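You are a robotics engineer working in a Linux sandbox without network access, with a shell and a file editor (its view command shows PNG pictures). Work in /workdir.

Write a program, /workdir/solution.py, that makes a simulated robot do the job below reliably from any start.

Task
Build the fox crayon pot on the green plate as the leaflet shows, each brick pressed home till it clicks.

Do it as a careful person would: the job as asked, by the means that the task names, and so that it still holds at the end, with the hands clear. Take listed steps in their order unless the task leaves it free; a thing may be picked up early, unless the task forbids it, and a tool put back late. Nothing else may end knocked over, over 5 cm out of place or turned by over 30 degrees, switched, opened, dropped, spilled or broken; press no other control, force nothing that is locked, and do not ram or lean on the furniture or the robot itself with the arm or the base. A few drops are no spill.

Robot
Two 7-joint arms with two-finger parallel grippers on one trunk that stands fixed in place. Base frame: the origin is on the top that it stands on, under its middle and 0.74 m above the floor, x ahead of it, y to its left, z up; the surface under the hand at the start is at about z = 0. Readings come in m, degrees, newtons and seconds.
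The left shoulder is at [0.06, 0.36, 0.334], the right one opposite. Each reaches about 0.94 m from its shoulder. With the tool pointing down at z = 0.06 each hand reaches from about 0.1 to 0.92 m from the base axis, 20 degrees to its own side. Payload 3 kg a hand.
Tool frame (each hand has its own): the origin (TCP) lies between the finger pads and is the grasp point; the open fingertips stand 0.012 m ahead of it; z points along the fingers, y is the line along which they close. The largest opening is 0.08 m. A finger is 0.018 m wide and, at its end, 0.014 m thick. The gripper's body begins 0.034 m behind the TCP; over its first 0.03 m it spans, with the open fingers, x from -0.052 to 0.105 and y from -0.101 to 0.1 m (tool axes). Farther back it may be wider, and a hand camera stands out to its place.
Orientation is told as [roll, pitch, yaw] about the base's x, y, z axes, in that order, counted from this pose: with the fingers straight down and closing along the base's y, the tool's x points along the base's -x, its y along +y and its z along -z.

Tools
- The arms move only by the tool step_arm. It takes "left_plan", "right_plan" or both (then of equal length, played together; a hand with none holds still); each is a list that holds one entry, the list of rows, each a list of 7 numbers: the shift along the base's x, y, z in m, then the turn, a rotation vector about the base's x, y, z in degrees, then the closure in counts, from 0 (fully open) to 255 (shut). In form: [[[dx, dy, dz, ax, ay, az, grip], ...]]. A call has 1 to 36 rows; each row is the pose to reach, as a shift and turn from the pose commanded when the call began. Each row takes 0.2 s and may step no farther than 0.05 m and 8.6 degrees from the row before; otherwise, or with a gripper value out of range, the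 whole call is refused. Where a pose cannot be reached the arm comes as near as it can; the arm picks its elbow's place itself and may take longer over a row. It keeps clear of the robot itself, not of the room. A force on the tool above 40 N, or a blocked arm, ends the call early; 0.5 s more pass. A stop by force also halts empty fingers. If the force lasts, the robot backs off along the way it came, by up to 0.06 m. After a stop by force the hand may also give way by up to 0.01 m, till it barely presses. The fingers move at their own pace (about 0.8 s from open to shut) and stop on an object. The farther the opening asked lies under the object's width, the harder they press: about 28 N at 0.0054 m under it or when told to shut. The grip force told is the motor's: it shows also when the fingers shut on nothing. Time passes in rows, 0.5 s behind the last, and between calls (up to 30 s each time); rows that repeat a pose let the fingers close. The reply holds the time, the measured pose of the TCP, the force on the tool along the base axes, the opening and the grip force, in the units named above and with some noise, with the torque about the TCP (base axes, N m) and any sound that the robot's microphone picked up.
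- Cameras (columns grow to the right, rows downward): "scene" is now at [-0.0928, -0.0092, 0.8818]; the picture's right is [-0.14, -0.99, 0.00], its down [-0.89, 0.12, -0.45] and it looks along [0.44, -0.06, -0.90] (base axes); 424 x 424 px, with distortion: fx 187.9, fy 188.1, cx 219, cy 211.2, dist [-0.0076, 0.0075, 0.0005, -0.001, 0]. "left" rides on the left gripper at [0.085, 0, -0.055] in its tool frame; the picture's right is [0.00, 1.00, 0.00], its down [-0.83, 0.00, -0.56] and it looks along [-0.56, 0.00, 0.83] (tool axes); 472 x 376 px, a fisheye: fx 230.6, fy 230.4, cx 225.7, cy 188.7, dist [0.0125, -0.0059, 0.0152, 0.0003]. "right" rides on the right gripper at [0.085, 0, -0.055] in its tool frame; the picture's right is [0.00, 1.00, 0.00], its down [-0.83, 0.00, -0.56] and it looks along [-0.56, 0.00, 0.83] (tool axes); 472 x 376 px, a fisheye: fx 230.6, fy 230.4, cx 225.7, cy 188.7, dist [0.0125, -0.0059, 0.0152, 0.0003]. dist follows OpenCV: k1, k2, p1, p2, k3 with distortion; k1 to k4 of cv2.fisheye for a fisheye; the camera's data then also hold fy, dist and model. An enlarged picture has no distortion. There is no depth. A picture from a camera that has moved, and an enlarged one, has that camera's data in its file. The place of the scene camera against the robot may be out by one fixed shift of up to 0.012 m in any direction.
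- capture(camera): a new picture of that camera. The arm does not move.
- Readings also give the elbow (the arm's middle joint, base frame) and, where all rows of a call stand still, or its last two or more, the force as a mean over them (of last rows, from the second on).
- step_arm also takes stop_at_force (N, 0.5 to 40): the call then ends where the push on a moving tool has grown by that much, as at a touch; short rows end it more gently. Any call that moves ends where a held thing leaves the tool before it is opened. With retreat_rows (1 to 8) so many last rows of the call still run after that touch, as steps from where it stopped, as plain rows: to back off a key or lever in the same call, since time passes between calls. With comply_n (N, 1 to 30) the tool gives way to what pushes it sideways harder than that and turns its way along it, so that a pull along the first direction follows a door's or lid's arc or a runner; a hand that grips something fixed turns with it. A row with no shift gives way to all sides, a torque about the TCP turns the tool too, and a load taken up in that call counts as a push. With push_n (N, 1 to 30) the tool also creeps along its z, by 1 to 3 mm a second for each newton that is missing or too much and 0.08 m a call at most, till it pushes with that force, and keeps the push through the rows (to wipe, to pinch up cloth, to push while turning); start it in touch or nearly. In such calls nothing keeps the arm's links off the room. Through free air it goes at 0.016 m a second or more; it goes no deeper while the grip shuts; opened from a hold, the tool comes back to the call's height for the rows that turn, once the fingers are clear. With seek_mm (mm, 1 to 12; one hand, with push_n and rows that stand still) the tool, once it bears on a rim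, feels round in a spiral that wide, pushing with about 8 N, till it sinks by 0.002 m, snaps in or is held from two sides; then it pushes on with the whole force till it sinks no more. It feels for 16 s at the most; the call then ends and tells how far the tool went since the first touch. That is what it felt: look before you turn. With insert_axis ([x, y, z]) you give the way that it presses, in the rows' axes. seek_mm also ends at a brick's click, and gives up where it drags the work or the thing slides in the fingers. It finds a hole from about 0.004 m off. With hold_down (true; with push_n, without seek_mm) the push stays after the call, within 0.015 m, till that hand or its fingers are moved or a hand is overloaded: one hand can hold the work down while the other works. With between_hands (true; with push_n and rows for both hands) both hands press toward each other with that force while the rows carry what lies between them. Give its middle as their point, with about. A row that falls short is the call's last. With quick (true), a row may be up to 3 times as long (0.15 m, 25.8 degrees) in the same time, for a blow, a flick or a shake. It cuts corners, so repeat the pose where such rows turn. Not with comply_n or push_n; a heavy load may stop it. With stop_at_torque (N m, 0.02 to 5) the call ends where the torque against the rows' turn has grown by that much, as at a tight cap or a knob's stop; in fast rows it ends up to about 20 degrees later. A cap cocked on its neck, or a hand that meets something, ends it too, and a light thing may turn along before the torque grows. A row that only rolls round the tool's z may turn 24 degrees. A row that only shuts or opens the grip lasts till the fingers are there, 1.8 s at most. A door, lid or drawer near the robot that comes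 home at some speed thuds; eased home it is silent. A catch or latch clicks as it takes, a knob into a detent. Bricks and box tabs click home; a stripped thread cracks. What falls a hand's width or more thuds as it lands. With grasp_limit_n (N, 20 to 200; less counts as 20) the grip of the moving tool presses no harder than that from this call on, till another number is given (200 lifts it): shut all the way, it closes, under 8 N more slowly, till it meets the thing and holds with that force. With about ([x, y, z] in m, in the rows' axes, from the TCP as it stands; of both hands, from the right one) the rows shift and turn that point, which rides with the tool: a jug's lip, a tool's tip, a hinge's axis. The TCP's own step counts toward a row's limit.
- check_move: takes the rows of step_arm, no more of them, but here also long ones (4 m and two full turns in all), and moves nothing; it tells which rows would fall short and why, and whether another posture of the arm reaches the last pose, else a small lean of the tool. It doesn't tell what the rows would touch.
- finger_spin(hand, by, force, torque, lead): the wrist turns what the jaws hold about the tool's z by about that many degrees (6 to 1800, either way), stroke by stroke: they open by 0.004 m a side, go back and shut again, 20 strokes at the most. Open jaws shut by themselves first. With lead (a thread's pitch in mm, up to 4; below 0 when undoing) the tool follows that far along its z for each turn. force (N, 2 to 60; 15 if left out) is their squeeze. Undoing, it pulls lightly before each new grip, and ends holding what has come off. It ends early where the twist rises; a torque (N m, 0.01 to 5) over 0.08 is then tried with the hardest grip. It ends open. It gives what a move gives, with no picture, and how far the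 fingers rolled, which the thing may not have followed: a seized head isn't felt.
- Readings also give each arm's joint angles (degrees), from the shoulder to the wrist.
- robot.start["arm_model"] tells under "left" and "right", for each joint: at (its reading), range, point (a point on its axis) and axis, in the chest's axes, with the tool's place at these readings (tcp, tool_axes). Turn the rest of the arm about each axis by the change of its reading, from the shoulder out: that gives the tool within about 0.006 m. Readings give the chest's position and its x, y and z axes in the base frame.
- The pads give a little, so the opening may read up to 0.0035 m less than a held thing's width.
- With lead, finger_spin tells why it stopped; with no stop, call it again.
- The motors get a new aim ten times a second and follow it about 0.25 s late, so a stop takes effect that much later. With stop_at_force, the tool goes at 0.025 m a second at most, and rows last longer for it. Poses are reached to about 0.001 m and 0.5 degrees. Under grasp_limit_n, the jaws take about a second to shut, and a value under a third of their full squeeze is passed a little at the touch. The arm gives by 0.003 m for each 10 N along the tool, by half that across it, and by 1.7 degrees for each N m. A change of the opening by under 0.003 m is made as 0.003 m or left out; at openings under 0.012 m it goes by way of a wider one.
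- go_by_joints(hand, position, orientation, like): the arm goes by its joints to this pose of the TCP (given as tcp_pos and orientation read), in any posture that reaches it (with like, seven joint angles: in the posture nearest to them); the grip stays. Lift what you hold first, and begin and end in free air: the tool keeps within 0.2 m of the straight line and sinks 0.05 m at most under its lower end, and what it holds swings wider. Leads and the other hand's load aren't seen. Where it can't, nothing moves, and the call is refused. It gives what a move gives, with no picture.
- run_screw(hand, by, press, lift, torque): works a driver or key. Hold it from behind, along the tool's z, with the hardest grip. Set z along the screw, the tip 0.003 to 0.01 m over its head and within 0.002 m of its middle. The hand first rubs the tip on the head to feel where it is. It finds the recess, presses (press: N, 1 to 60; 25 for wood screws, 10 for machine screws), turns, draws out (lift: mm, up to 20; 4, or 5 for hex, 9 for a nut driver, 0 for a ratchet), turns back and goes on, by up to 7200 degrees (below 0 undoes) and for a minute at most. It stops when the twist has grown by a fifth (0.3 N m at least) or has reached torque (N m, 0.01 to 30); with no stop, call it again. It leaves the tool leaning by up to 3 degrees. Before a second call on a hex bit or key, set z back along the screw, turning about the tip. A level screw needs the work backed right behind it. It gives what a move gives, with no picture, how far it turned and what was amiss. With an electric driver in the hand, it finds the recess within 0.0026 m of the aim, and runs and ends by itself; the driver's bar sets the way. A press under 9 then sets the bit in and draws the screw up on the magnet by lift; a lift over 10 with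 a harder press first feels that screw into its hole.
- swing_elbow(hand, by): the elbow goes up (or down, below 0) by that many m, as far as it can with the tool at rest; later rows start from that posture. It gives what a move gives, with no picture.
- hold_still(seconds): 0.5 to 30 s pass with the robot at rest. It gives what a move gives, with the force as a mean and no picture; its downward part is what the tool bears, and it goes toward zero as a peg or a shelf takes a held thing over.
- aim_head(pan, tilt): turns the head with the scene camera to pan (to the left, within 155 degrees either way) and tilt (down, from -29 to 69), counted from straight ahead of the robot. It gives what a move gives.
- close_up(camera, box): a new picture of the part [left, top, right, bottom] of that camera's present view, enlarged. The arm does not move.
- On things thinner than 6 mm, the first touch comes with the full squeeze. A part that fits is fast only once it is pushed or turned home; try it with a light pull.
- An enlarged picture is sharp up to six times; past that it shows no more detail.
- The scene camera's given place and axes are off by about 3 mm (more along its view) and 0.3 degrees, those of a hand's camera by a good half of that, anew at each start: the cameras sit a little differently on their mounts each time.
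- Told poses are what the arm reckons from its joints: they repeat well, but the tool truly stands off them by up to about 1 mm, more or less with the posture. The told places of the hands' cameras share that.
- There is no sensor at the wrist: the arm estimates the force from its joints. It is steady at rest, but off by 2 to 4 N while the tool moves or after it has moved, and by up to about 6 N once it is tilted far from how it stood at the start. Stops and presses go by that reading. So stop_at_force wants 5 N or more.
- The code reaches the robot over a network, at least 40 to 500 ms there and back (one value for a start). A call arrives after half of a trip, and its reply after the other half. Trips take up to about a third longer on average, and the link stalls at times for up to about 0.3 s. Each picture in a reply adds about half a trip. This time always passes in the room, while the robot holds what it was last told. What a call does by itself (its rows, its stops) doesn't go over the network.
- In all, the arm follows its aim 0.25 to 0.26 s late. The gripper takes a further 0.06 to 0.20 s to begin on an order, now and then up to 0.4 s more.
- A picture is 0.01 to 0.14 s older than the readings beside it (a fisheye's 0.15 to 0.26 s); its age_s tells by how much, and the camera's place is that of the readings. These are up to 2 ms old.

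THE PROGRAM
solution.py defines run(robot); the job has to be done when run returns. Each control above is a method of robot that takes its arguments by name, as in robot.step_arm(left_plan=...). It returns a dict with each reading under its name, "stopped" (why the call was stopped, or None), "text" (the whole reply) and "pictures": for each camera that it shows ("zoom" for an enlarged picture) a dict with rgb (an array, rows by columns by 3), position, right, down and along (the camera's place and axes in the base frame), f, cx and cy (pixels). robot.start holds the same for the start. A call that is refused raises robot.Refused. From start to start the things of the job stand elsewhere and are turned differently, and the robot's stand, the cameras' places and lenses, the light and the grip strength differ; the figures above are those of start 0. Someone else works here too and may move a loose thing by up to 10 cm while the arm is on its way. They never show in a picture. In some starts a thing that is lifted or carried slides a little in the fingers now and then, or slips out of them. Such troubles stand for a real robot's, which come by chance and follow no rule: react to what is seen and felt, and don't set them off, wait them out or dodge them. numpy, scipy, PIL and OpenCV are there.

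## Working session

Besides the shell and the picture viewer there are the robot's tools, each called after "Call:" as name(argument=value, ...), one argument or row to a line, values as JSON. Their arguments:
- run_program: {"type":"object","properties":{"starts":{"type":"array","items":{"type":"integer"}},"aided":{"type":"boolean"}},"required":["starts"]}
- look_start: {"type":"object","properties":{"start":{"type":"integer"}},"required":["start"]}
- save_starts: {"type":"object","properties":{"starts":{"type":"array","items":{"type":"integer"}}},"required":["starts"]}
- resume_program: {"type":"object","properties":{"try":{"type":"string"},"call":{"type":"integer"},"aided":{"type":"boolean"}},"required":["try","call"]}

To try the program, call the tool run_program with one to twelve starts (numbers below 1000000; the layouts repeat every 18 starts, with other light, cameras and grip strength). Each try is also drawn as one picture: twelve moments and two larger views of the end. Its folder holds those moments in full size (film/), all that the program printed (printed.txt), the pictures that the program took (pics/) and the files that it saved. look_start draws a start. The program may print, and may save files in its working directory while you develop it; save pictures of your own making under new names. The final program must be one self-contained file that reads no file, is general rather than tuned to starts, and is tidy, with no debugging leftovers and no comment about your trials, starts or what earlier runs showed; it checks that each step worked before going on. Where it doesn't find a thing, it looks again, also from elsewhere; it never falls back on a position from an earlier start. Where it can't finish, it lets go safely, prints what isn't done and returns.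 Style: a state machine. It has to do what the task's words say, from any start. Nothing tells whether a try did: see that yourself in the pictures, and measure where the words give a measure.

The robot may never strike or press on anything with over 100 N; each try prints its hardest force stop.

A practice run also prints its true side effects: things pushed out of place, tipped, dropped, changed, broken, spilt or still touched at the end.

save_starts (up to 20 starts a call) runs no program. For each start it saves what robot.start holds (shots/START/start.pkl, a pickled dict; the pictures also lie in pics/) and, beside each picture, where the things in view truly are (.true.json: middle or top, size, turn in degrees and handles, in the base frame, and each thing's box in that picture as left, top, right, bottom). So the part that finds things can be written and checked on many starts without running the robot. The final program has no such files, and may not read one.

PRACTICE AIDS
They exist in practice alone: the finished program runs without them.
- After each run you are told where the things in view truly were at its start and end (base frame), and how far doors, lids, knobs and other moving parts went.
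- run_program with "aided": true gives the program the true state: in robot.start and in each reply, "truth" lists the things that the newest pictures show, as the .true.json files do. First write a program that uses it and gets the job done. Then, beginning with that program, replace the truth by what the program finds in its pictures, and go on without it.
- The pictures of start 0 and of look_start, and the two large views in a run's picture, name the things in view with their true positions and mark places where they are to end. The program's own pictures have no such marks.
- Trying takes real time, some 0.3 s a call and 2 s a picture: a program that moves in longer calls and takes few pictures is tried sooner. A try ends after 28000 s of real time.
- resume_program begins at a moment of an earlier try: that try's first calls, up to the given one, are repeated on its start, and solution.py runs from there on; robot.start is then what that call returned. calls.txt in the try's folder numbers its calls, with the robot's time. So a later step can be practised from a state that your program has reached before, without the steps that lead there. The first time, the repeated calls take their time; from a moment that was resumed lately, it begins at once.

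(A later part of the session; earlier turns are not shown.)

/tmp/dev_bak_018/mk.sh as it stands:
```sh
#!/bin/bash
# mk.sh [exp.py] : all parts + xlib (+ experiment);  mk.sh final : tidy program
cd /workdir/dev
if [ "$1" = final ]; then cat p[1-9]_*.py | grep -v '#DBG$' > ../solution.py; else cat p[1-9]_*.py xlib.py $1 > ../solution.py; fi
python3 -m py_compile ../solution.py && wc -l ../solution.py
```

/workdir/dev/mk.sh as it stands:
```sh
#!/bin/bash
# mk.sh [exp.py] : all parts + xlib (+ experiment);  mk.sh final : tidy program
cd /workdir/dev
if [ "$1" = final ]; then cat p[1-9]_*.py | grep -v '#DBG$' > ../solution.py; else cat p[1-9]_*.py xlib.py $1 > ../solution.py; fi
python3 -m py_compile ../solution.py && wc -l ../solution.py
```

```bash
cd /workdir/dev; sed -n 1,330p p6_job.py
```

```text
# ---------------------------------------------------------------- the job

CARRYING_PACE = 0.024


class Trouble(Exception):
    """The job cannot go on; the text says why."""


class Job:
    """The state machine: each state is a method that returns the next one, or None at the end."""

    def __init__(self, robot):
        readings = dict(robot.start)
        self.arms = [Arm(robot, side, readings) for side in ("left", "right")]
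        self.scene = Scene()
        self.tries = Counter()
        self.fresh = []
        self.plan = self.held = self.seat = None
        self.barred = []
        self.lost = None

    # ---- moving and looking

    def attempt(self, what, most):
        """Counts a try at something for the present brick and tells how many went before."""
        self.tries[self.scene.count, what] += 1
        if self.tries[self.scene.count, what] > most:
            raise Trouble(f"{what} did not work in {most} tries")
        return self.tries[self.scene.count, what] - 1

    def rise(self, height, pace=0.04):
        """Takes the hand straight up. An arm that is wound up too far for that levels the hand, or changes its posture."""
        arm, scene = self.arm, self.scene
        if arm.move(*scene.climb(arm, arm.aim, height), pace=pace) or arm.readings["stopped"]:
            return not arm.readings["stopped"]
        level = scene.aloft(arm, tool_pose(arm.aim[:3, 3], tool_yaw(arm.aim)), max(height, 0.24))
        log("   WOUND UP", arm.reading("joint angles"))  #DBG
        return arm.reaches(level) and arm.move(level, pace=pace) or arm.move_by_joints(level)

    def go(self, target, height=None, pace=0.04):
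        """Takes the hand across at this height, or else well over the work, to the target; False if it cannot get there."""
        arm, scene = self.arm, self.scene
        height = height or max(scene.top + 0.03, 0.1)
        route = scene.route(arm, target, height)
        if route is None and self.rise(max(height, 0.2), pace) and arm.straighten():
            route = scene.route(arm, target, height)
        return route is not None and arm.move(*route, pace=pace)

    def go_high(self, target):
        """Takes the hand to a pose well up in the air, or as near to it as there is room, and rests the arm there."""
        arm, height = self.arm, target[2, 3]
        return self.go(self.scene.aloft(arm, target, height), min(height, 0.24)) and arm.straighten()

    def park(self):
        """Takes the hand out of the other's way, but no farther out than the mats reach."""
        middle, sign = self.scene.middle_y, self.arm.sign
        y = 0.4 * sign if middle is None else np.clip(middle + 0.53 * sign, -0.55, 0.55)
        rest = tool_pose((0.38, y, 0.4), 0)
        arm = self.arm
        if not (self.rise(0.26) and arm.move_by_joints(rest) or self.go_high(rest) or arm.move_by_joints(rest)):
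            raise Trouble(f"the {arm.side} arm cannot get out of the way")

    def use(self, arm):
        if arm is not self.arm:
            self.park()
            self.arm = arm

    def look_down_on(self, place, height, radius, toward=None):
        """A picture from about straight above a place, by the other arm if it lies close to that one's base."""
        for arm in self.arms:
            if arm.bearing(place)[0] < 0.3 and self.held is None:
                self.use(arm)
        reach, heading = self.arm.bearing(place)
        ahead = np.interp(reach, (0.2, 0.36, 0.6, 0.8), (0.07, 0.03, 0.03, -0.06))
        for more in (0, 0.04 * np.sign(0.5 - reach)):
            spot = apply(pose((*place[:2], height), heading), (ahead + more, 0, 0))
            if self.go_high(tool_pose(spot, heading, np.interp(reach, (0.2, 0.36), (35, 0)))):
                break
        return self.arm.look_at(place if toward is None else toward, radius)

    def find_work(self, view):
        """Finds the plate, with what stands on it, anywhere in the picture."""
        scene = self.scene
        wanted = -90 if scene.work is None else yaw_of(scene.work)
        roughs = [pose(rough[:3, 3], wanted + wrap(yaw_of(rough) - wanted, 90) + quarter)
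                  for rough in find_plate(view) for quarter in ((0, 90, 180, 270) if scene.count else (0,))]
        fits = [locate_work(view, scene.shape, rough, 0.024, (-5, -2.5, 0, 2.5, 5), enough=0) for rough in roughs]
        if not fits:
            return False
        frame, score = locate_work(view, scene.shape, max(fits, key=lambda pair: pair[1])[0], 0.004)
        log("find_work", ps(frame), [round(f[1], 2) for f in fits]); save("work", view, [(scene.shape, frame)])  #DBG
        if score > 0.5:
            scene.put_work(frame)
        return score > 0.5

    def note_bricks(self, view, centre, reach):
        """Brings the loose bricks round a place up to date from a picture; returns those that it shows."""
        scene = self.scene
        shadow = cv2.convexHull(view.project(apply(scene.work, scene.shape.body_edges[:, :3])).astype(np.float32))

        def open_to_view(points):
            pixels = view.project(points)
            clear = np.array([cv2.pointPolygonTest(shadow, tuple(pixel), False) < 0 for pixel in pixels], bool)
            return clear & view.inside(pixels, 8) & scene.on_table(points) & ~behind_solids(points, view.eye, view.screens)

        def near(brick):
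            return np.abs(brick.middle[:2] - centre[:2]).max() < reach

        found = [brick for brick in find_bricks(view, open_to_view) if near(brick)]
        if scene.over_plate(centre, reach):
            view.screens += scene.shape.solids_at(scene.work)
        for known in [brick for brick in scene.bricks if near(brick)]:
            same = next((brick for brick in found if overlap(brick, known)), None) or fit_brick(view, known.kind, known.frame)
            if same.kind == known.kind and same.score > 0.55:
                same.shares += known.shares
                found.append(same)
            if same in found or open_to_view(apply(known.frame, known.shape.studs)).all():
                scene.bricks.remove(known)
        found = best_apart(found)
        scene.bricks = best_apart(scene.bricks + found)
        return [brick for brick in found if brick in scene.bricks]

    def close_view(self, place):
        """A close picture of a place with what is known there marked off, and the solids of that."""
        view = self.arm.look_at(place, 0.07)
        things = self.scene.things(place, 0.07)
        for thing in things:
            discount(view, *thing)
        solids = [planes for shape, frame in things for planes in shape.solids_at(frame)]
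        view.screens += solids
        return view, solids

    def suspects(self, view, colour, kind, anyhow):
        """(brick, eye that saw it) wherever such a brick seems to lie on any of its faces, or else anyhow."""
        scene = self.scene
        centre = view.on_plane(view.size / 2, BRICK_H)
        if scene.over_plate(centre, 0.05):
            frame, score = locate_work(view, scene.shape, scene.work, 0.012, (-4, 0, 4), enough=0.6)
            scene.work = frame if score > 0.55 else scene.work
        for thing in scene.things(centre, 0.2):
            discount(view, *thing)
        dump("odd", view, scene, colour, kind)  #DBG
        patches, crowds = (list(spots[scene.on_table(spots) & ~behind_solids(spots, view.eye, view.screens[:7])
                                      & (np.linalg.norm(spots - view.eye, axis=1) < 0.42)])
                           for spots in odd_spots(view, colour, scene.all_bricks()))
        spots = patches[:1] + crowds[:1] + patches[1:3] + crowds[1:2]
        spots = [spot for i, spot in enumerate(spots) if all(np.linalg.norm(spot - other) > 0.012 for other in spots[:i])]
        save("odd", view, [], np.reshape(spots, (-1, 3)))  #DBG
        found = []
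        for tilted, spot in product((False, True)[:1 + anyhow], spots):
            view, solids = self.close_view(spot)
            grounds = [MAT_H / 2, *np.arange(PLATE_H + STUD_H, scene.top + 0.001 if scene.over_plate(spot, 0.04) else 0, BRICK_H)]
            turns = Rotation.random(6000 // len(grounds)).as_matrix() if tilted else resting_turns(kind)
            bricks = fit_fallen(view, colour, kind, spot, grounds, turns, solids)
            found += [(brick, view.eye) for brick in bricks]
            save("fallen", view, [(b.shape, b.frame) for b in bricks[:1]]); dump("fallen", view, scene, colour, kind, spot)  #DBG
            if any(brick.score > 0.75 for brick in bricks):
                break
        return sorted(found, key=lambda pair: -pair[0].score)[:6]

    def borne_out(self, suspects):
        """The suspects that a picture from the hand's present place, elsewhere, bears out."""
        for brick, eye in suspects:
            if np.linalg.norm(eye - (self.arm.pose @ self.arm.camera)[:3, 3]) > 0.04:
                view, solids = self.close_view(brick.middle)
                if confirm(brick, eye, view) and rests(brick.shape, brick.frame, solids):
                    yield brick
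                save("confirm", view, [(brick.shape, brick.frame)]); dump("confirm", view, self.scene, brick.colour, brick.kind, brick.middle)  #DBG

    def holding(self):
        return abs(self.arm.opening - (self.plan.hold.width - 0.001)) < 0.003

    def measure(self, guess, held):
        """Finds the brick near a guessed pose and the work in one picture: the brick's pose or None, and whether the work showed."""
        scene, shape = self.scene, SHAPES[self.scene.slot.kind]
        target = apply(scene.work, scene.slot.frame[:3, 3])
        middle = apply(guess, BRICK_H / 2 * UP)
        view = self.arm.look_at((middle + target) / 2, 0.052 + 0.35 * np.linalg.norm(middle - target))
        hand = view.screens
        view.screens = hand + scene.shape.solids_at(scene.work)
        frame, score = locate(view, shape, guess, 0.003, enough=0.8)
        if score < 0.7 and held:
            across = self.arm.pose[:3, 1]
            slid = [locate(view, shape, moved(guess, -drop * UP, turn * across), 0.008, slack=LOOSE, enough=0)
                    for drop, turn in product((0, 0.004), (0, -8, 8, -18, 18))]
            frame, score = locate(view, shape, max(slid + [(frame, score)], key=lambda pair: pair[1])[0], 0.002, slack=LOOSE)
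        view.screens = hand + shape.solids_at(frame) + [
            moved_planes(frame, box_planes(stud - [0.004, 0.004, 0], stud + 0.004)) for stud in shape.studs]
        work, work_score = locate_work(view, scene.shape, scene.work, 0.005)
        log("   measure %.2f %.2f" % (score, work_score), "rel", ps(np.linalg.inv(work @ self.seat) @ frame), "held", ps(np.linalg.inv(self.arm.pose @ pose(turn=TOOL_DOWN)) @ frame), "work", ps(work))  #DBG
        save("m%02d" % scene.count, view, [(scene.shape, work), (shape, frame)])  #DBG
        if work_score > 0.55:
            scene.work = work
        if score > 0.6 and held:
            self.held = np.linalg.inv(self.arm.pose) @ frame
        return frame if score > 0.6 else None, work_score > 0.55

    def offset(self, frame):
        """How far a brick is off its seat: sideways, upward (both m) and in angle (degrees)."""
        error = np.linalg.inv(self.scene.work @ self.seat) @ frame
        return np.hypot(*error[:2, 3]), error[2, 3], np.linalg.norm(turn_between(pose(), error))

    def on_studs(self, frame):
        sideways, upward, angle = self.offset(frame)
        return sideways < 0.0015 and upward < STUD_H - 0.0004 and angle < 3.5

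    def over_seat(self, lift, aside=False):
        """The tool's pose that holds the brick so far over its seat."""
        shift = lift * UP + (side_step(self.scene.count) if aside else 0)
        return self.scene.work @ pose(shift) @ self.seat @ np.linalg.inv(self.held)

    def hover(self):
        return self.over_seat(max(self.scene.top + 0.01, 0.042) - self.seat[2, 3], aside=True)

    def clicked(self):
        """Whether the brick has clicked, and nothing has popped off since."""
        return self.arm.snaps[-1:] == ["click"]

    def push_home(self, home):
        """Presses down past the tool's pose at which the brick is home, harder if need be, and eases off to a light push."""
        for depth in (0.0065, 0.0095):
            depths = (0.2 * depth, 0.5 * depth, 0.8 * depth, depth, depth, depth, 0.0042, 0.002, 0.002)
            self.arm.step(self.arm.path(self.arm.aim, [home], 0.004)[:-1] + [moved(home, -each * UP) for each in depths])
            if self.clicked():
                return

    def let_go(self, gap):
        """Opens the fingers a little and draws them straight up."""
        self.arm.set_fingers(min(self.plan.hold.width + 2 * gap, FULL_OPENING))
        self.held = None
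        self.arm.move(moved(self.arm.aim, 0.03 * UP), pace=0.01)

    # ---- states: getting to know the table

    def start(self):
        for self.arm in self.arms:
            self.arm.move(raised(self.arm.aim, 0.33))
            self.park()
        return self.find_plate_and_leaflet

    def find_plate_and_leaflet(self):
        scene = self.scene
        for y in (0.05, -0.1, 0.2):
            self.use(self.arms[int(y < 0)])
            self.go_high(tool_pose((0.38, y, 0.3), 0))
            roughs = find_plate(self.arm.look_at(np.array([0.34, y, 0]), 0.26))
            if roughs and self.find_work(self.arm.look_at(np.mean(roughs, 0)[:3, 3], 0.12)):
                break
        else:
            raise Trouble("the green plate was not found")
        scene.middle_y = scene.work[1, 3]
        for x in (0.38, 0.33, 0.43):
            self.go_high(tool_pose((x, scene.work[1, 3], 0.34), 0))
            view = self.arm.look_at(scene.work[:3, 3] + [0.14, 0, 0], 0.36)
            scene.leaflet = find_leaflet(view, scene.work)
            if scene.leaflet:
                log("leaflet", ps(scene.leaflet.frame), scene.leaflet.half_width); save("leaflet", view, [], scene.leaflet.skin[:120])  #DBG
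                return self.calibrate
        raise Trouble("the leaflet was not found")

    def calibrate(self):
        """Seen from different sides the plate must stay put and lie on the table: that tells how each camera sits."""
        scene = self.scene
        for arm in self.arms:
            self.use(arm)
            rates, places = [], []
            for yaw in (0, -150 * arm.sign):
                tool = tool_pose((*scene.work[:2, 3], 0.11), yaw) @ pose((-0.02, 0, 0))
                self.go_high(tool)
                frame, score = locate_work(arm.look_at(scene.work[:3, 3], 0.085), scene.shape, scene.work, 0.007, (-2, 0, 2), 0.85)
                log("calibrate", arm.side, ps(frame), score)  #DBG
                if score < 0.6:
                    self.attempt("looking at the plate", 4)
                    return self.find_plate_and_leaflet
                rates.append(np.c_[arm.pose[:3, :3], np.eye(3)[:, :2]])
                places.append(frame[:3, 3])
            solution = np.linalg.lstsq(np.vstack(rates), np.concatenate(places), rcond=None)[0]
            if np.abs(solution[:3]).max() < 0.006:
                arm.mount_error += solution[:3]
                scene.work = pose((*solution[3:], 0), yaw_of(frame))
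            log("mount", np.round(solution * 1000, 2))  #DBG
        return self.survey

    def survey(self):
        """Goes over the whole table for the loose bricks, from a little elsewhere each time."""
        scene = self.scene
        again = self.attempt("finding the brick", 3)
        suspects = []
        for side in (-0.14, -0.42, 0.14, 0.42):
            y = scene.middle_y + side + (0, 0.07, -0.07)[again]
            self.use(self.arms[int(side < 0)])
            self.go_high(tool_pose((0.36, y, 0.3 - 0.03 * again), 0, 20))
            for x, shift in product((0.16, 0.3, 0.44), (-0.07, 0.07)):
                centre = np.array([x, y + shift, BRICK_H])
                view = self.arm.look_at(centre, 0.118)
                self.note_bricks(view, centre, 0.078)
                if again and scene.lacks(scene.slot.colour, scene.slot.kind):
                    suspects += self.suspects(view, scene.slot.colour, scene.slot.kind, anyhow=False)
        log("survey", sorted(Counter(b.colour + b.kind for b in scene.bricks).items()))  #DBG
        for b in scene.bricks: log("   ", b.colour, b.kind, ps(b.frame), "%.2f" % b.score, np.round(b.shares, 2).tolist())  #DBG
        if suspects and scene.lacks(scene.slot.colour, scene.slot.kind):
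            self.lost = max((brick for brick, _ in suspects), key=lambda brick: brick.score)
            return self.seek
        return self.choose

    # ---- states: fetching a brick

    def choose(self):
        """Picks the brick to fetch: one that can go straight on, else one to set down where it can, else one in the way."""
        scene = self.scene
        if scene.count == len(MODEL):
            return self.finish
        astray = [brick for brick in scene.bricks if scene.over_plate(brick.middle, 0.02)]
        wanted = astray or [brick for brick in scene.bricks if scene.suits(brick)]
        if not wanted:
            return self.survey
        places = np.array([brick.middle for brick in wanted])
        in_the_way = [brick for brick in scene.bricks if brick not in wanted
                      and np.linalg.norm(places - brick.middle, axis=1).min() < 0.11]

        def surcharge(arm, brick):
            return 0.5 * (arm is not self.arm) + 0.5 * (brick not in self.fresh) + 40 * np.linalg.norm(places - brick.middle, axis=1).min()

        for bricks, builds in ((list(filter(scene.suits, wanted)), True), (wanted, False), (in_the_way, False)):
            for _, plan in zip(range(60), scene.plans(self.arms, bricks, builds, surcharge)):
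                if any(map(plan.is_like, self.barred)):
```

```bash
cd /workdir/dev; sed -n 331,620p p6_job.py; cat xlib.py exp_drop.py
```

```text
                    continue
                self.plan = plan
                if plan.brick not in self.fresh:
                    return self.inspect
                self.use(plan.arm)
                if scene.route(plan.arm, moved(plan.tool, APPROACH * UP), 0.1, plan.tool):
                    return self.grasp
                self.barred.append(plan)
        self.barred = []
        return self.survey

    def inspect(self):
        """Looks at the chosen brick and its neighbours, as they may have been moved."""
        self.attempt("looking at the brick", 30)
        brick = self.plan.brick
        if all(arm.bearing(brick.middle)[0] >= 0.3 for arm in self.arms):
            self.use(self.plan.arm)
        view = self.look_down_on(brick.middle, 0.16, 0.115)
        if self.scene.plate_has_moved(view) and not self.tries[self.scene.count, "finding the plate"]:
            log("   PLATE MOVED"); save("green", view, [])  #DBG
            return self.look_for_work
        self.fresh += self.note_bricks(view, brick.middle, 0.075)
        if brick in self.scene.bricks:
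            self.scene.bricks.remove(brick)
        self.lost = brick
        log("inspect", [(b.colour, b.kind, ps(b.frame), round(b.score, 2)) for b in self.fresh if overlap(b, brick)]); save("i%02d" % self.scene.count, view, [(b.shape, b.frame) for b in self.scene.bricks])  #DBG
        return self.choose if any(overlap(brick, other) for other in self.fresh) else self.seek

    def seek(self):
        """Looks for a brick that has gone from its place or from the fingers, round about there, till it is found."""
        scene, lost = self.scene, self.lost
        again = self.attempt("finding a lost brick", 10)
        place = lost.middle * [1, 1, 0] + BRICK_H * UP
        suspects = []
        for index, shift in enumerate(0.09 * np.array([(0, 0, 0), (0, 1, 0), (-1, 0, 0), (0, -1, 0), (1, 0, 0), (0, 0, 0)])):
            if not scene.lacks(lost.colour, lost.kind):
                break
            shift = rotation(45 * again * UP) @ shift
            view = self.look_down_on(place + shift, 0.22, 0.15, toward=place + shift / 2)
            save("lost", view, [])  #DBG
            self.note_bricks(view, place + shift / 2, 0.115)
            if scene.lacks(lost.colour, lost.kind):
                scene.bricks += sorted(self.borne_out(suspects), key=lambda brick: -brick.score)[:1]
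                if not scene.lacks(lost.colour, lost.kind): log("FOUND", lost.colour, lost.kind, ps(scene.bricks[-1].frame), "tilt %.0f" % tilt_of(scene.bricks[-1].frame))  #DBG
            if scene.lacks(lost.colour, lost.kind):
                suspects = self.suspects(view, lost.colour, lost.kind, anyhow=True)
        for brick, turn in product(filter(scene.suits, scene.bricks), SYMMETRY[scene.slot.kind]):
            self.seat = scene.slot.frame @ pose(yaw=turn)
            sideways, upward, angle = self.offset(brick.frame)
            if sideways < 0.0015 and upward < STUD_H + 0.003 and angle < 4:
                scene.bricks.remove(brick)
                self.plan.brick = brick
                self.look_down_on(brick.middle, scene.top + 0.05, 0.1)
                return self.verify
        return self.choose

    def grasp(self):
        self.attempt("gripping the brick", 14)
        arm, plan, brick = self.arm, self.plan, self.plan.brick
        self.fresh = []
        log("grasp", arm.side, "builds" if plan.builds else "MOVES", brick.colour, brick.kind, "hold", ps(plan.hold.tool @ pose(turn=TOOL_DOWN)), "w %.1f open %.1f" % (plan.hold.width * 1e3, plan.opening * 1e3), "stretch %.3f wind %.0f" % (arm.stretch(plan.tool), arm.winding(plan.tool)))  #DBG
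        arm.aim_fingers(plan.opening)
        if not self.go(moved(plan.tool, APPROACH * UP)):
            self.barred.append(plan)
            return self.choose
        if (arm.pose @ arm.camera)[2, 3] > brick.middle[2] + 0.06:
            view = arm.look_at(brick.middle, 0.05)
            view.screens += [planes for shape, frame in self.scene.things(brick.middle, 0.07)
                             if frame is not brick.frame for planes in shape.solids_at(frame)]
            frame, score = locate(view, brick.shape, brick.frame, 0.004, (-4, 0, 4), LOOSE)
            log("   close", ps(frame), "%.2f" % score, np.round((frame - brick.frame)[:3, 3] * 1000, 1)); save("g%02d" % self.scene.count, view, [(brick.shape, frame)])  #DBG
            if score < 0.6:
                return self.choose
            brick.frame = frame
            brick.shares.append(colour_shares(view, brick.shape, frame))
            if plan.builds and not self.scene.suits(brick):
                return self.choose
        if tilt_of(brick.frame) < 2.5:
            brick.frame = pose(brick.frame[:3, 3], yaw_of(brick.frame))
        if arm.reaches(plan.tool) and arm.move(moved(plan.tool, (APPROACH - 0.006) * UP), plan.tool, pace=0.01, stop_at_force=12):
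            arm.set_fingers(0)
            if self.holding():
                self.held = np.linalg.inv(plan.hold.tool)
                self.scene.bricks.remove(brick)
                if tilt_of(brick.frame) == 0 and brick.frame[2, 3] < MAT_H + 0.003:
                    self.scene.flat_spots.append(np.array([*brick.frame[:2, 3], MAT_H]))
                return self.carry if plan.builds else self.set_down
            arm.set_fingers(plan.opening)
        self.barred.append(plan)
        arm.move(raised(arm.aim, plan.tool[2, 3] + APPROACH), pace=0.02)
        return self.choose

    def set_down(self):
        """Puts the held brick down upright in the open, to be taken again from there."""
        arm, scene, brick = self.arm, self.scene, self.plan.brick
        height = max(scene.top + 0.012, 0.042) + (0.04 if tilt_of(brick.frame) > 16 else np.linalg.inv(self.held)[2, 3])
        for spot in scene.free_spots(arm, brick, np.linalg.inv(self.held), self.plan.hold.width):
            route = scene.route(arm, moved(spot, APPROACH * UP), height, spot)
            if route:
                break
        else:
            raise Trouble("there is no free place to put a brick down")
        log("set_down", ps(spot @ self.held))  #DBG
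        if arm.move(*route, pace=CARRYING_PACE):
            arm.move(spot, pace=0.01, stop_at_force=10)
        if not self.holding():
            return self.slipped
        if arm.pose[2, 3] > spot[2, 3] + 0.012:
            self.attempt("putting the brick down", 6)
            scene.flat_spots = []
            return self.set_down
        brick.frame = arm.pose @ self.held
        self.let_go(0.006)
        if tilt_of(brick.frame) > 16:
            self.lost = brick
            return self.seek
        scene.bricks.append(brick)
        return self.choose

    def slipped(self):
        """The brick has left the fingers: the hand rises, and it is sought from there."""
        self.lost = self.plan.brick
        self.lost.frame = self.arm.pose @ self.held
        log("LOST", ps(self.lost.frame))  #DBG
        self.held = None
        self.arm.move(moved(self.arm.aim, 0.03 * UP))
        self.arm.set_fingers(FULL_OPENING)
        return self.seek

    # ---- states: building

    def carry(self):
        """Takes the brick to just over the work, and sees there how it sits in the fingers and where the work is."""
        arm, scene = self.arm, self.scene
        self.attempt("carrying the brick to the plate", 20)
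        way = scene.seating(arm, np.linalg.inv(self.held), self.plan.hold.width, 0.0003)
        if way is None:
            return self.set_down
        self.seat = way[1]
        hover = self.hover()
        arrived = self.go(hover, hover[2, 3], CARRYING_PACE)
        if not self.holding():
            return self.slipped
        if not arrived:
            self.barred.append(self.plan)
            return self.set_down
        frame, work_shows = self.measure(arm.pose @ self.held, held=True)
        if not work_shows:
            return self.look_for_work
        if frame is None:
            return self.set_down
        way = scene.seating(arm, np.linalg.inv(self.held), self.plan.hold.width, 0.0003)
        return self.enter if way is not None and np.allclose(way[1], self.seat) else self.carry

    def look_for_work(self):
        """The plate is not where it was: it is sought from higher up."""
        self.attempt("finding the plate", 6)
        place = self.scene.work[:3, 3]
        for shift in ((0, 0, 0), (0, 0.06, 0), (-0.05, -0.06, 0)):
            roughs = find_plate(self.look_down_on(place + shift, 0.28, 0.22))
            if roughs and self.find_work(self.look_down_on(np.mean(roughs, 0)[:3, 3], 0.26, 0.13)):
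                return self.carry if self.held is not None else self.choose
        raise Trouble("the plate was not found again")

    def enter(self):
        """Lowers the brick to just over its studs, aims anew and sets it on them."""
        arm = self.arm
        self.attempt("setting the brick on its studs", 16)
        arm.snaps.clear()
        low = self.over_seat(STUD_H + 0.0035, aside=True)
        if not arm.move(raised(low, arm.aim[2, 3] - 0.003), low, pace=0.005, stop_at_force=12) or not self.holding():
            return self.back_off
        frame, work_shows = self.measure(arm.pose @ self.held, held=True)
        if frame is None or not work_shows or self.offset(frame)[0] > 0.004 or self.offset(frame)[2] > 4:
            return self.back_off
        arm.step([self.over_seat(lift) for lift in (0.0075, 0.0075, 0.0052, 0.0029, 0.0005, 0.0005, 0.0005)])
        if self.clicked():
            return self.press
        if not self.holding():
            return self.back_off
        frame, work_shows = self.measure(arm.pose @ self.held, held=True)
        return self.press if frame is not None and work_shows and self.on_studs(frame) else self.back_off

    def back_off(self):
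        """Lifts the brick off the work. Should the work come along, the brick sits on its studs after all."""
        arm, scene = self.arm, self.scene
        log("   BACK OFF")  #DBG
        if not self.holding():
            return self.slipped
        low, work = arm.pose, scene.work
        arm.move(moved(low, 0.008 * UP), pace=0.003)
        scene.work = moved(work, 0.004 * UP)
        frame, work_shows = self.measure(arm.pose @ self.held, held=True)
        hangs = frame is not None and work_shows and self.offset(frame)[0] < 0.0015 and self.offset(frame)[1] < STUD_H + 0.001
        scene.work = work
        if hangs:
            arm.move(low, pace=0.003)
            self.measure(arm.pose @ self.held, held=True)
            return self.press
        arm.move(raised(arm.aim, self.hover()[2, 3]), pace=0.01)
        return self.carry if self.holding() else self.slipped

    def press(self):
        """Presses the brick home while it is held, if the fingers have room for that, and lets it go."""
        arm = self.arm
        way = self.scene.seating(arm, np.linalg.inv(self.held), self.plan.hold.width, 0.0003)
        if way is not None and way[2] and not self.clicked():
            self.push_home(self.over_seat(0))
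        self.let_go(RELEASE_GAP)
        return self.verify

    def verify(self):
        """The brick must have clicked and lie flush on its seat."""
        scene = self.scene
        clicked = self.clicked()
        frame, work_shows = self.measure(scene.work @ self.seat @ pose((0 if clicked else ENTERED) * UP), held=False)
        if frame is None or not work_shows:
            log("   UNSEEN")  #DBG
            if not clicked:
                self.lost = self.plan.brick
                self.lost.frame = scene.work @ self.seat
                return self.seek
        else:
            sideways, upward, angle = self.offset(frame)
            if sideways > 0.002:
                self.plan.brick.frame = frame
                scene.bricks.append(self.plan.brick)
                return self.choose
            flush = upward < 0.0008 and angle < 2
            if not flush or not (clicked or self.tries[scene.count, "pressing the brick home"] > 1):
                return self.tamp
        log("DONE", scene.slot.name, "clicked" if clicked else "SILENT", self.arm.readings["clock"])  #DBG
        scene.count += 1
        self.barred = []
        self.arm.snaps.clear()
        return self.choose

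    def tamp(self):
        """Presses the brick home with the shut fingertips on its studs."""
        arm, scene = self.arm, self.scene
        self.attempt("pressing the brick home", 5)
        seat = scene.work @ self.seat
        spot = apply(seat, self.plan.brick.shape.studs.mean(0) * [0.5, 1, 1] + (STUD_H + FINGERTIP) * UP)
        home = tool_pose(spot, tool_yaw(arm.aim))
        arm.aim_fingers(0)
        arm.move(raised(home, arm.aim[2, 3] + 0.004))
        arm.move(moved(home, (ENTERED + 0.003) * UP), pace=0.01)
        arm.snaps.clear()
        self.push_home(home)
        arm.move(moved(home, 0.012 * UP), pace=0.01)
        arm.aim_fingers(0.05)
        arm.move(moved(home, 0.02 * UP))
        return self.verify

    # ---- states: ending

    def finish(self):
        scene = self.scene
        view = self.look_down_on(scene.work[:3, 3] + 0.04 * UP, 0.22, 0.11)
        frame, score = locate_work(view, scene.shape, scene.work, 0.006)
        log("finish", ps(frame), score); save("finish", view, [(scene.shape, frame)])  #DBG
        self.park()
        print("The fox crayon pot is built." if score > 0.55 else "All bricks are on, but the last look did not bear out the pot.")

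    def give_up(self):
        """Puts what is held down in the open, or failing that where the hand is, and takes the hands clear."""
        arm = self.arm
        if self.held is not None:
            with suppress(Trouble):
                self.set_down()
        if self.held is not None and self.holding():
            gap = self.plan.brick.shape.lowest(arm.aim @ self.held)
            arm.move(moved(arm.aim, -gap * UP), pace=0.01, stop_at_force=8)
            self.let_go(0.006)
        self.park()


def run(robot):
    job = Job(robot)
    state, errors = job.start, 0
    while state:
        log(">", state.__name__, "%.0fs" % (time.time() - T0))  #DBG
        try:
            state, errors = state(), 0
        except Exception as error:
            import traceback; log("ERROR", traceback.format_exc())  #DBG
            errors += 1
            if isinstance(error, Trouble) or errors > 2:
                print(f"Stopped: {error}. Not done: {job.scene.left_to_do()}.")
                state, errors = None if state == job.give_up else job.give_up, 0
import time
LOG=open('log.txt','w'); T0=time.time(); NPIC=[0]; ELB={'left':0.4,'right':0.4}
def log(*a): print(*a,file=LOG,flush=True)
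def ps(T): return '(%.2f %.2f %.2f) y%.2f t(%.2f %.2f)'%(*(T[:3,3]*1000),yaw_of(T),np.degrees(np.arcsin(T[0,2])),np.degrees(np.arcsin(T[1,2])))
def st(a,r):
    miss=np.linalg.norm(a.pose[:3,3]-a.aim[:3,3])*1000
    f=a.reading('force'); e=a.reading('elbow')[1]*a.sign
    if e>ELB[a.side]+0.02: ELB[a.side]=e; log('      elbow',a.side,a.reading('elbow'),a.reading('tcp_pos'))
    if r['stopped'] or r.get('heard') or miss>2.5 or np.linalg.norm(f)>7:
        log('      ',r['clock'],a.side,a.reading('tcp_pos'),'miss %.1f'%miss,'F',f,'w',a.opening,r.get('heard') or '',(r['stopped'] or '')[:150],a.reading('joint angles') if miss>5 else '')
def save(name,view,items,pts=None,s=1.5):
    im=cv2.resize(np.clip(view.rgb[:,:,::-1]*1.2,0,255).astype(np.uint8),None,fx=s,fy=s,interpolation=cv2.INTER_CUBIC)
    P=[apply(T,seen_edges(view,shape,T,5000)[0][:,:3]) for shape,T in items]+([pts] if pts is not None else [])
    for k,q in enumerate(P):
        for p in view.project(q):
            cv2.circle(im,tuple(np.rint(((p+0.5)*s-0.5)*16).astype(int).tolist()),10,(255,0,255) if k!=1 else (255,255,0),-1,cv2.LINE_AA,4)
    NPIC[0]+=1; cv2.imwrite('%03d_%s.jpg'%(NPIC[0],name),im); log('      pic %03d'%NPIC[0]) if 0 else None
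def dump(name,view,scene,*more):
    import pickle
    pic=dict(rgb=view.rgb,position=view.eye,right=view.axes[0],down=view.axes[1],along=view.axes[2],f=view.f,cx=view.centre[0],cy=view.centre[1])
    NPIC[0]+=1
    pickle.dump(dict(pic=pic,screens=view.screens,work=scene.work,count=scene.count,bricks=[(b.kind,b.frame,b.score,b.shares) for b in scene.bricks],leaflet=(scene.leaflet.frame,scene.leaflet.half_width),middle=scene.middle_y,more=more),open('%03d_%s.pkl'%(NPIC[0],name),'wb'))

_carry = Job.carry
_done = set()
def carry(self):
    arm, scene = self.arm, self.scene
    if scene.count in _done:
        return _carry(self)
    _done.add(scene.count)
    rng = np.random.default_rng(int(abs(scene.middle_y) * 1e5) + scene.count)
    way = scene.seating(arm, np.linalg.inv(self.held), self.plan.hold.width, 0.0003)
    if way is None:
        return _carry(self)
    self.seat = way[1]
    hover = self.hover()
    part = rng.choice([0.3, 0.5, 0.7, 0.8, 0.9, 1.0])
    spot = hover.copy(); spot[:2, 3] = part * hover[:2, 3] + (1 - part) * arm.aim[:2, 3]
    if part < 0.75:
        spot = tool_pose(spot[:3, 3] + 0.02 * UP, arm.bearing(spot[:3, 3])[1], rng.choice([-30, 40, 50]))
    ok = self.go(spot, spot[2, 3], CARRYING_PACE)
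    log("SABOTAGE", scene.count, part, ok, ps(arm.pose @ self.held))
    arm.set_fingers(self.plan.hold.width + 0.01)
    return self.slipped
Job.carry = carry
```

```bash
cd /workdir/dev; ./mk.sh exp_drop.py; cat sab.sh an.sh; cat ed.py
```

```text
2015 ../solution.py
#!/bin/bash
grep -nE 'SABOTAGE|LOST|FOUND|fallen|confirm|^grasp|^inspect|close|set_down \(|DONE|stopped|check |UNSEEN|BACK|^survey|> tamp|> seek|WOUND' $1/log.txt | sed -E 's/  +/ /g; s/np.float64//g; s/ hand would fall short//; s/hold \(/(/; s/stretch.*//; s/([0-9]\.[0-9])[0-9]( |\)|,)/\1\2/g' | cut -c1-${W:-130} | sed -n "${2:-1,80}p"
#!/bin/bash
# an.sh run... : anomalies only
for r in "$@"; do echo "== $r"; grep -nE 'elbow|stopped|LOST|UNSEEN|SILENT|BACK OFF|thud|pop|check |^survey|^inspect \[\]|MOVES|find_work|miss [0-9]{2}|miss [5-9]' $r/log.txt | sed -E 's/  +/ /g; s/\(the readings.*//; s/ hand would fall short//; s/the force on the tool/force/' | cut -c1-${W:-170} | head -${N:-40}; done
def sub(path, pairs):
    s=open(path).read()
    for a,b in pairs:
        assert s.count(a)==1,(path,a,s.count(a))
        s=s.replace(a,b)
    open(path,'w').write(s)
def between(path,a,b=None):
    s=open(path).read(); i=s.index(a); return s[i:s.index(b,i)] if b else s[i:]
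```

Call:
run_program(
  starts=[21,5,24],
)

```text
start 21: the program ran to its end; ended at 2311 s after 926 calls; force stops 0; side effects: none; picture: runs/027_start21/film.png
truly, at the start (base frame, m): green base plate middle [0.34, 0.167, 0.005], turned -87.0 degrees; white two-by-four brick middle [0.424, 0.014, 0.018], turned -116.0 degrees; white two-by-two brick middle [0.322, -0.001, 0.018], turned 128.0 degrees; white two-by-two brick middle [0.16, -0.021, 0.012], turned -151.0 degrees; orange two-by-two brick middle [0.318, -0.095, 0.018], turned 159.0 degrees; orange two-by-four brick middle [0.446, -0.18, 0.018], turned -31.0 degrees; orange two-by-four brick middle [0.309, 0.445, 0.018], turned 88.0 degrees; orange two-by-four brick middle [0.353, -0.161, 0.018], turned 147.0 degrees; orange two-by-four brick middle [0.205, 0.559, 0.016], turned -55.0 degrees; orange two-by-four brick middle [0.229, 0.372, 0.018], turned 5.0 degrees; orange two-by-four brick middle [0.471, -0.111, 0.018], turned 174.0 degrees; black round brick middle [0.382, 0.564, 0.018], turned 141.0 degrees; orange two-by-two brick middle [0.434, 0.325, 0.018], turned 81.0 degrees; orange two-by-four brick middle [0.329, 0.541, 0.018], turned 87.0 degrees; orange two-by-four brick middle [0.368, 0.363, 0.018], turned -104.0 degrees; orange two-by-two brick middle [0.219, -0.229, 0.018], turned -85.0 degrees
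truly, at the end (base frame, m): green base plate middle [0.346, 0.166, 0.005], turned -88.0 degrees; white two-by-four brick middle [0.314, 0.165, 0.018], turned 2.0 degrees; white two-by-two brick middle [0.329, 0.198, 0.018], turned -177.0 degrees; white two-by-two brick middle [0.331, 0.134, 0.018], turned -88.0 degrees; orange two-by-two brick middle [0.361, 0.199, 0.018], turned -88.0 degrees; orange two-by-four brick middle [0.395, 0.153, 0.037], turned -88.0 degrees; orange two-by-four brick middle [0.309, 0.445, 0.018], turned 88.0 degrees; orange two-by-four brick middle [0.338, 0.036, 0.018], turned 173.0 degrees; orange two-by-four brick middle [0.329, 0.182, 0.037], turned -88.0 degrees; orange two-by-four brick middle [0.377, 0.2, 0.037], turned -178.0 degrees; orange two-by-four brick middle [0.393, 0.184, 0.018], turned -88.0 degrees; black round brick middle [0.174, 0.362, 0.012], turned 179.0 degrees; orange two-by-two brick middle [0.508, 0.251, 0.016], turned 148.0 degrees; orange two-by-four brick middle [0.347, 0.134, 0.037], turned -178.0 degrees; orange two-by-four brick middle [0.379, 0.136, 0.018], turned 2.0 degrees; orange two-by-two brick middle [0.219, -0.229, 0.018], turned -85.0 degrees
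Stopped: finding the brick did not work in 3 tries. Not done: step 7: black round brick at studs (4, 1), and the 9 bricks after it.

start 5: the program ran to its end; ended at 2764 s after 1103 calls; force stops 0; side effects: none; picture: runs/027_start5/film.png
truly, at the start (base frame, m): green base plate middle [0.358, -0.061, 0.005], turned -153.0 degrees; white two-by-four brick middle [0.334, -0.38, 0.018], turned -52.0 degrees; white two-by-two brick middle [0.41, -0.423, 0.018], turned -108.0 degrees; white two-by-two brick middle [0.106, -0.216, 0.012], turned 92.0 degrees; orange two-by-two brick middle [0.355, -0.222, 0.018], turned -89.0 degrees; orange two-by-four brick middle [0.214, -0.408, 0.018], turned 6.0 degrees; orange two-by-four brick middle [0.472, 0.275, 0.018], turned -82.0 degrees; orange two-by-four brick middle [0.354, -0.3, 0.018], turned -89.0 degrees; orange two-by-four brick middle [0.293, 0.224, 0.018], turned 64.0 degrees; orange two-by-four brick middle [0.21, 0.162, 0.017], turned 115.0 degrees; orange two-by-four brick middle [0.432, -0.313, 0.018], turned -112.0 degrees; black round brick middle [0.416, 0.312, 0.018], turned -160.0 degrees; orange two-by-two brick middle [0.438, 0.193, 0.018], turned 105.0 degrees; orange two-by-four brick middle [0.316, 0.33, 0.018], turned -88.0 degrees; orange two-by-four brick middle [0.306, 0.131, 0.018], turned 86.0 degrees; orange two-by-two brick middle [0.25, -0.346, 0.018], turned 66.0 degrees
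truly, at the end (base frame, m): green base plate middle [0.362, -0.065, 0.005], turned -153.0 degrees; white two-by-four brick middle [0.334, -0.079, 0.018], turned -153.0 degrees; white two-by-two brick middle [0.363, -0.1, 0.018], turned 27.0 degrees; white two-by-two brick middle [0.334, -0.043, 0.018], turned 117.0 degrees; orange two-by-two brick middle [0.184, -0.027, 0.016], turned 91.0 degrees; orange two-by-four brick middle [0.413, -0.057, 0.037], turned 117.0 degrees; orange two-by-four brick middle [0.405, -0.079, 0.018], turned -153.0 degrees; orange two-by-four brick middle [0.398, -0.156, 0.016], turned -108.0 degrees; orange two-by-four brick middle [0.341, -0.058, 0.037], turned 117.0 degrees; orange two-by-four brick middle [0.377, -0.022, 0.037], turned 27.0 degrees; orange two-by-four brick middle [0.398, -0.029, 0.018], turned -63.0 degrees; black round brick middle [0.32, -0.086, 0.037], turned 117.0 degrees; orange two-by-two brick middle [0.362, -0.029, 0.018], turned -63.0 degrees; orange two-by-four brick middle [0.307, 0.13, 0.022], turned 90.0 degrees; orange two-by-four brick middle [0.377, -0.093, 0.037], turned 27.0 degrees; orange two-by-two brick middle [0.25, -0.346, 0.018], turned 66.0 degrees
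Stopped: there is no free place to put a brick down. Not done: step 8: orange long brick at studs (6, 6), and the 8 bricks after it.

start 24: the program ran to its end; ended at 2160 s after 1375 calls; force stops 4, the hardest at 80 N; side effects: none; picture: runs/027_start24/film.png
truly, at the start (base frame, m): green base plate middle [0.358, 0.159, 0.005], turned 151.0 degrees; white two-by-four brick middle [0.319, -0.013, 0.018], turned 89.0 degrees; white two-by-two brick middle [0.471, -0.048, 0.018], turned 3.0 degrees; white two-by-two brick middle [0.157, 0.061, 0.012], turned 130.0 degrees; orange two-by-two brick middle [0.466, 0.003, 0.018], turned -179.0 degrees; orange two-by-four brick middle [0.422, -0.227, 0.018], turned 113.0 degrees; orange two-by-four brick middle [0.261, 0.329, 0.018], turned 176.0 degrees; orange two-by-four brick middle [0.378, -0.075, 0.018], turned -88.0 degrees; orange two-by-four brick middle [0.229, 0.482, 0.018], turned 48.0 degrees; orange two-by-four brick middle [0.235, 0.394, 0.018], turned 146.0 degrees; orange two-by-four brick middle [0.369, -0.145, 0.018], turned 166.0 degrees; black round brick middle [0.379, 0.549, 0.018], turned -88.0 degrees; orange two-by-two brick middle [0.469, 0.32, 0.018], turned 159.0 degrees; orange two-by-four brick middle [0.316, 0.538, 0.018], turned -90.0 degrees; orange two-by-four brick middle [0.397, 0.363, 0.018], turned -27.0 degrees; orange two-by-two brick middle [0.219, -0.211, 0.018], turned 161.0 degrees
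truly, at the end (base frame, m): green base plate middle [0.369, 0.161, 0.005], turned 152.0 degrees; white two-by-four brick middle [0.341, 0.176, 0.018], turned 152.0 degrees; white two-by-two brick middle [0.34, 0.14, 0.018], turned -28.0 degrees; white two-by-two brick middle [0.37, 0.197, 0.018], turned 152.0 degrees; orange two-by-two brick middle [0.398, 0.182, 0.018], turned 152.0 degrees; orange two-by-four brick middle [0.419, 0.153, 0.057], turned -118.0 degrees; orange two-by-four brick middle [0.412, 0.174, 0.037], turned 152.0 degrees; orange two-by-four brick middle [0.382, 0.118, 0.018], turned -28.0 degrees; orange two-by-four brick middle [0.404, 0.124, 0.037], turned 62.0 degrees; orange two-by-four brick middle [0.382, 0.118, 0.057], turned 152.0 degrees; orange two-by-four brick middle [0.354, 0.133, 0.037], turned 152.0 degrees; black round brick middle [0.327, 0.183, 0.037], turned -28.0 degrees; orange two-by-two brick middle [0.355, 0.168, 0.057], turned -28.0 degrees; orange two-by-four brick middle [0.362, 0.182, 0.037], turned -118.0 degrees; orange two-by-four brick middle [0.419, 0.153, 0.018], turned -118.0 degrees; orange two-by-two brick middle [0.398, 0.182, 0.057], turned -118.0 degrees
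Stopped: finding the brick did not work in 3 tries. Not done: step 11: brown slope brick at studs (6, 3), and the 1 bricks after it.
```

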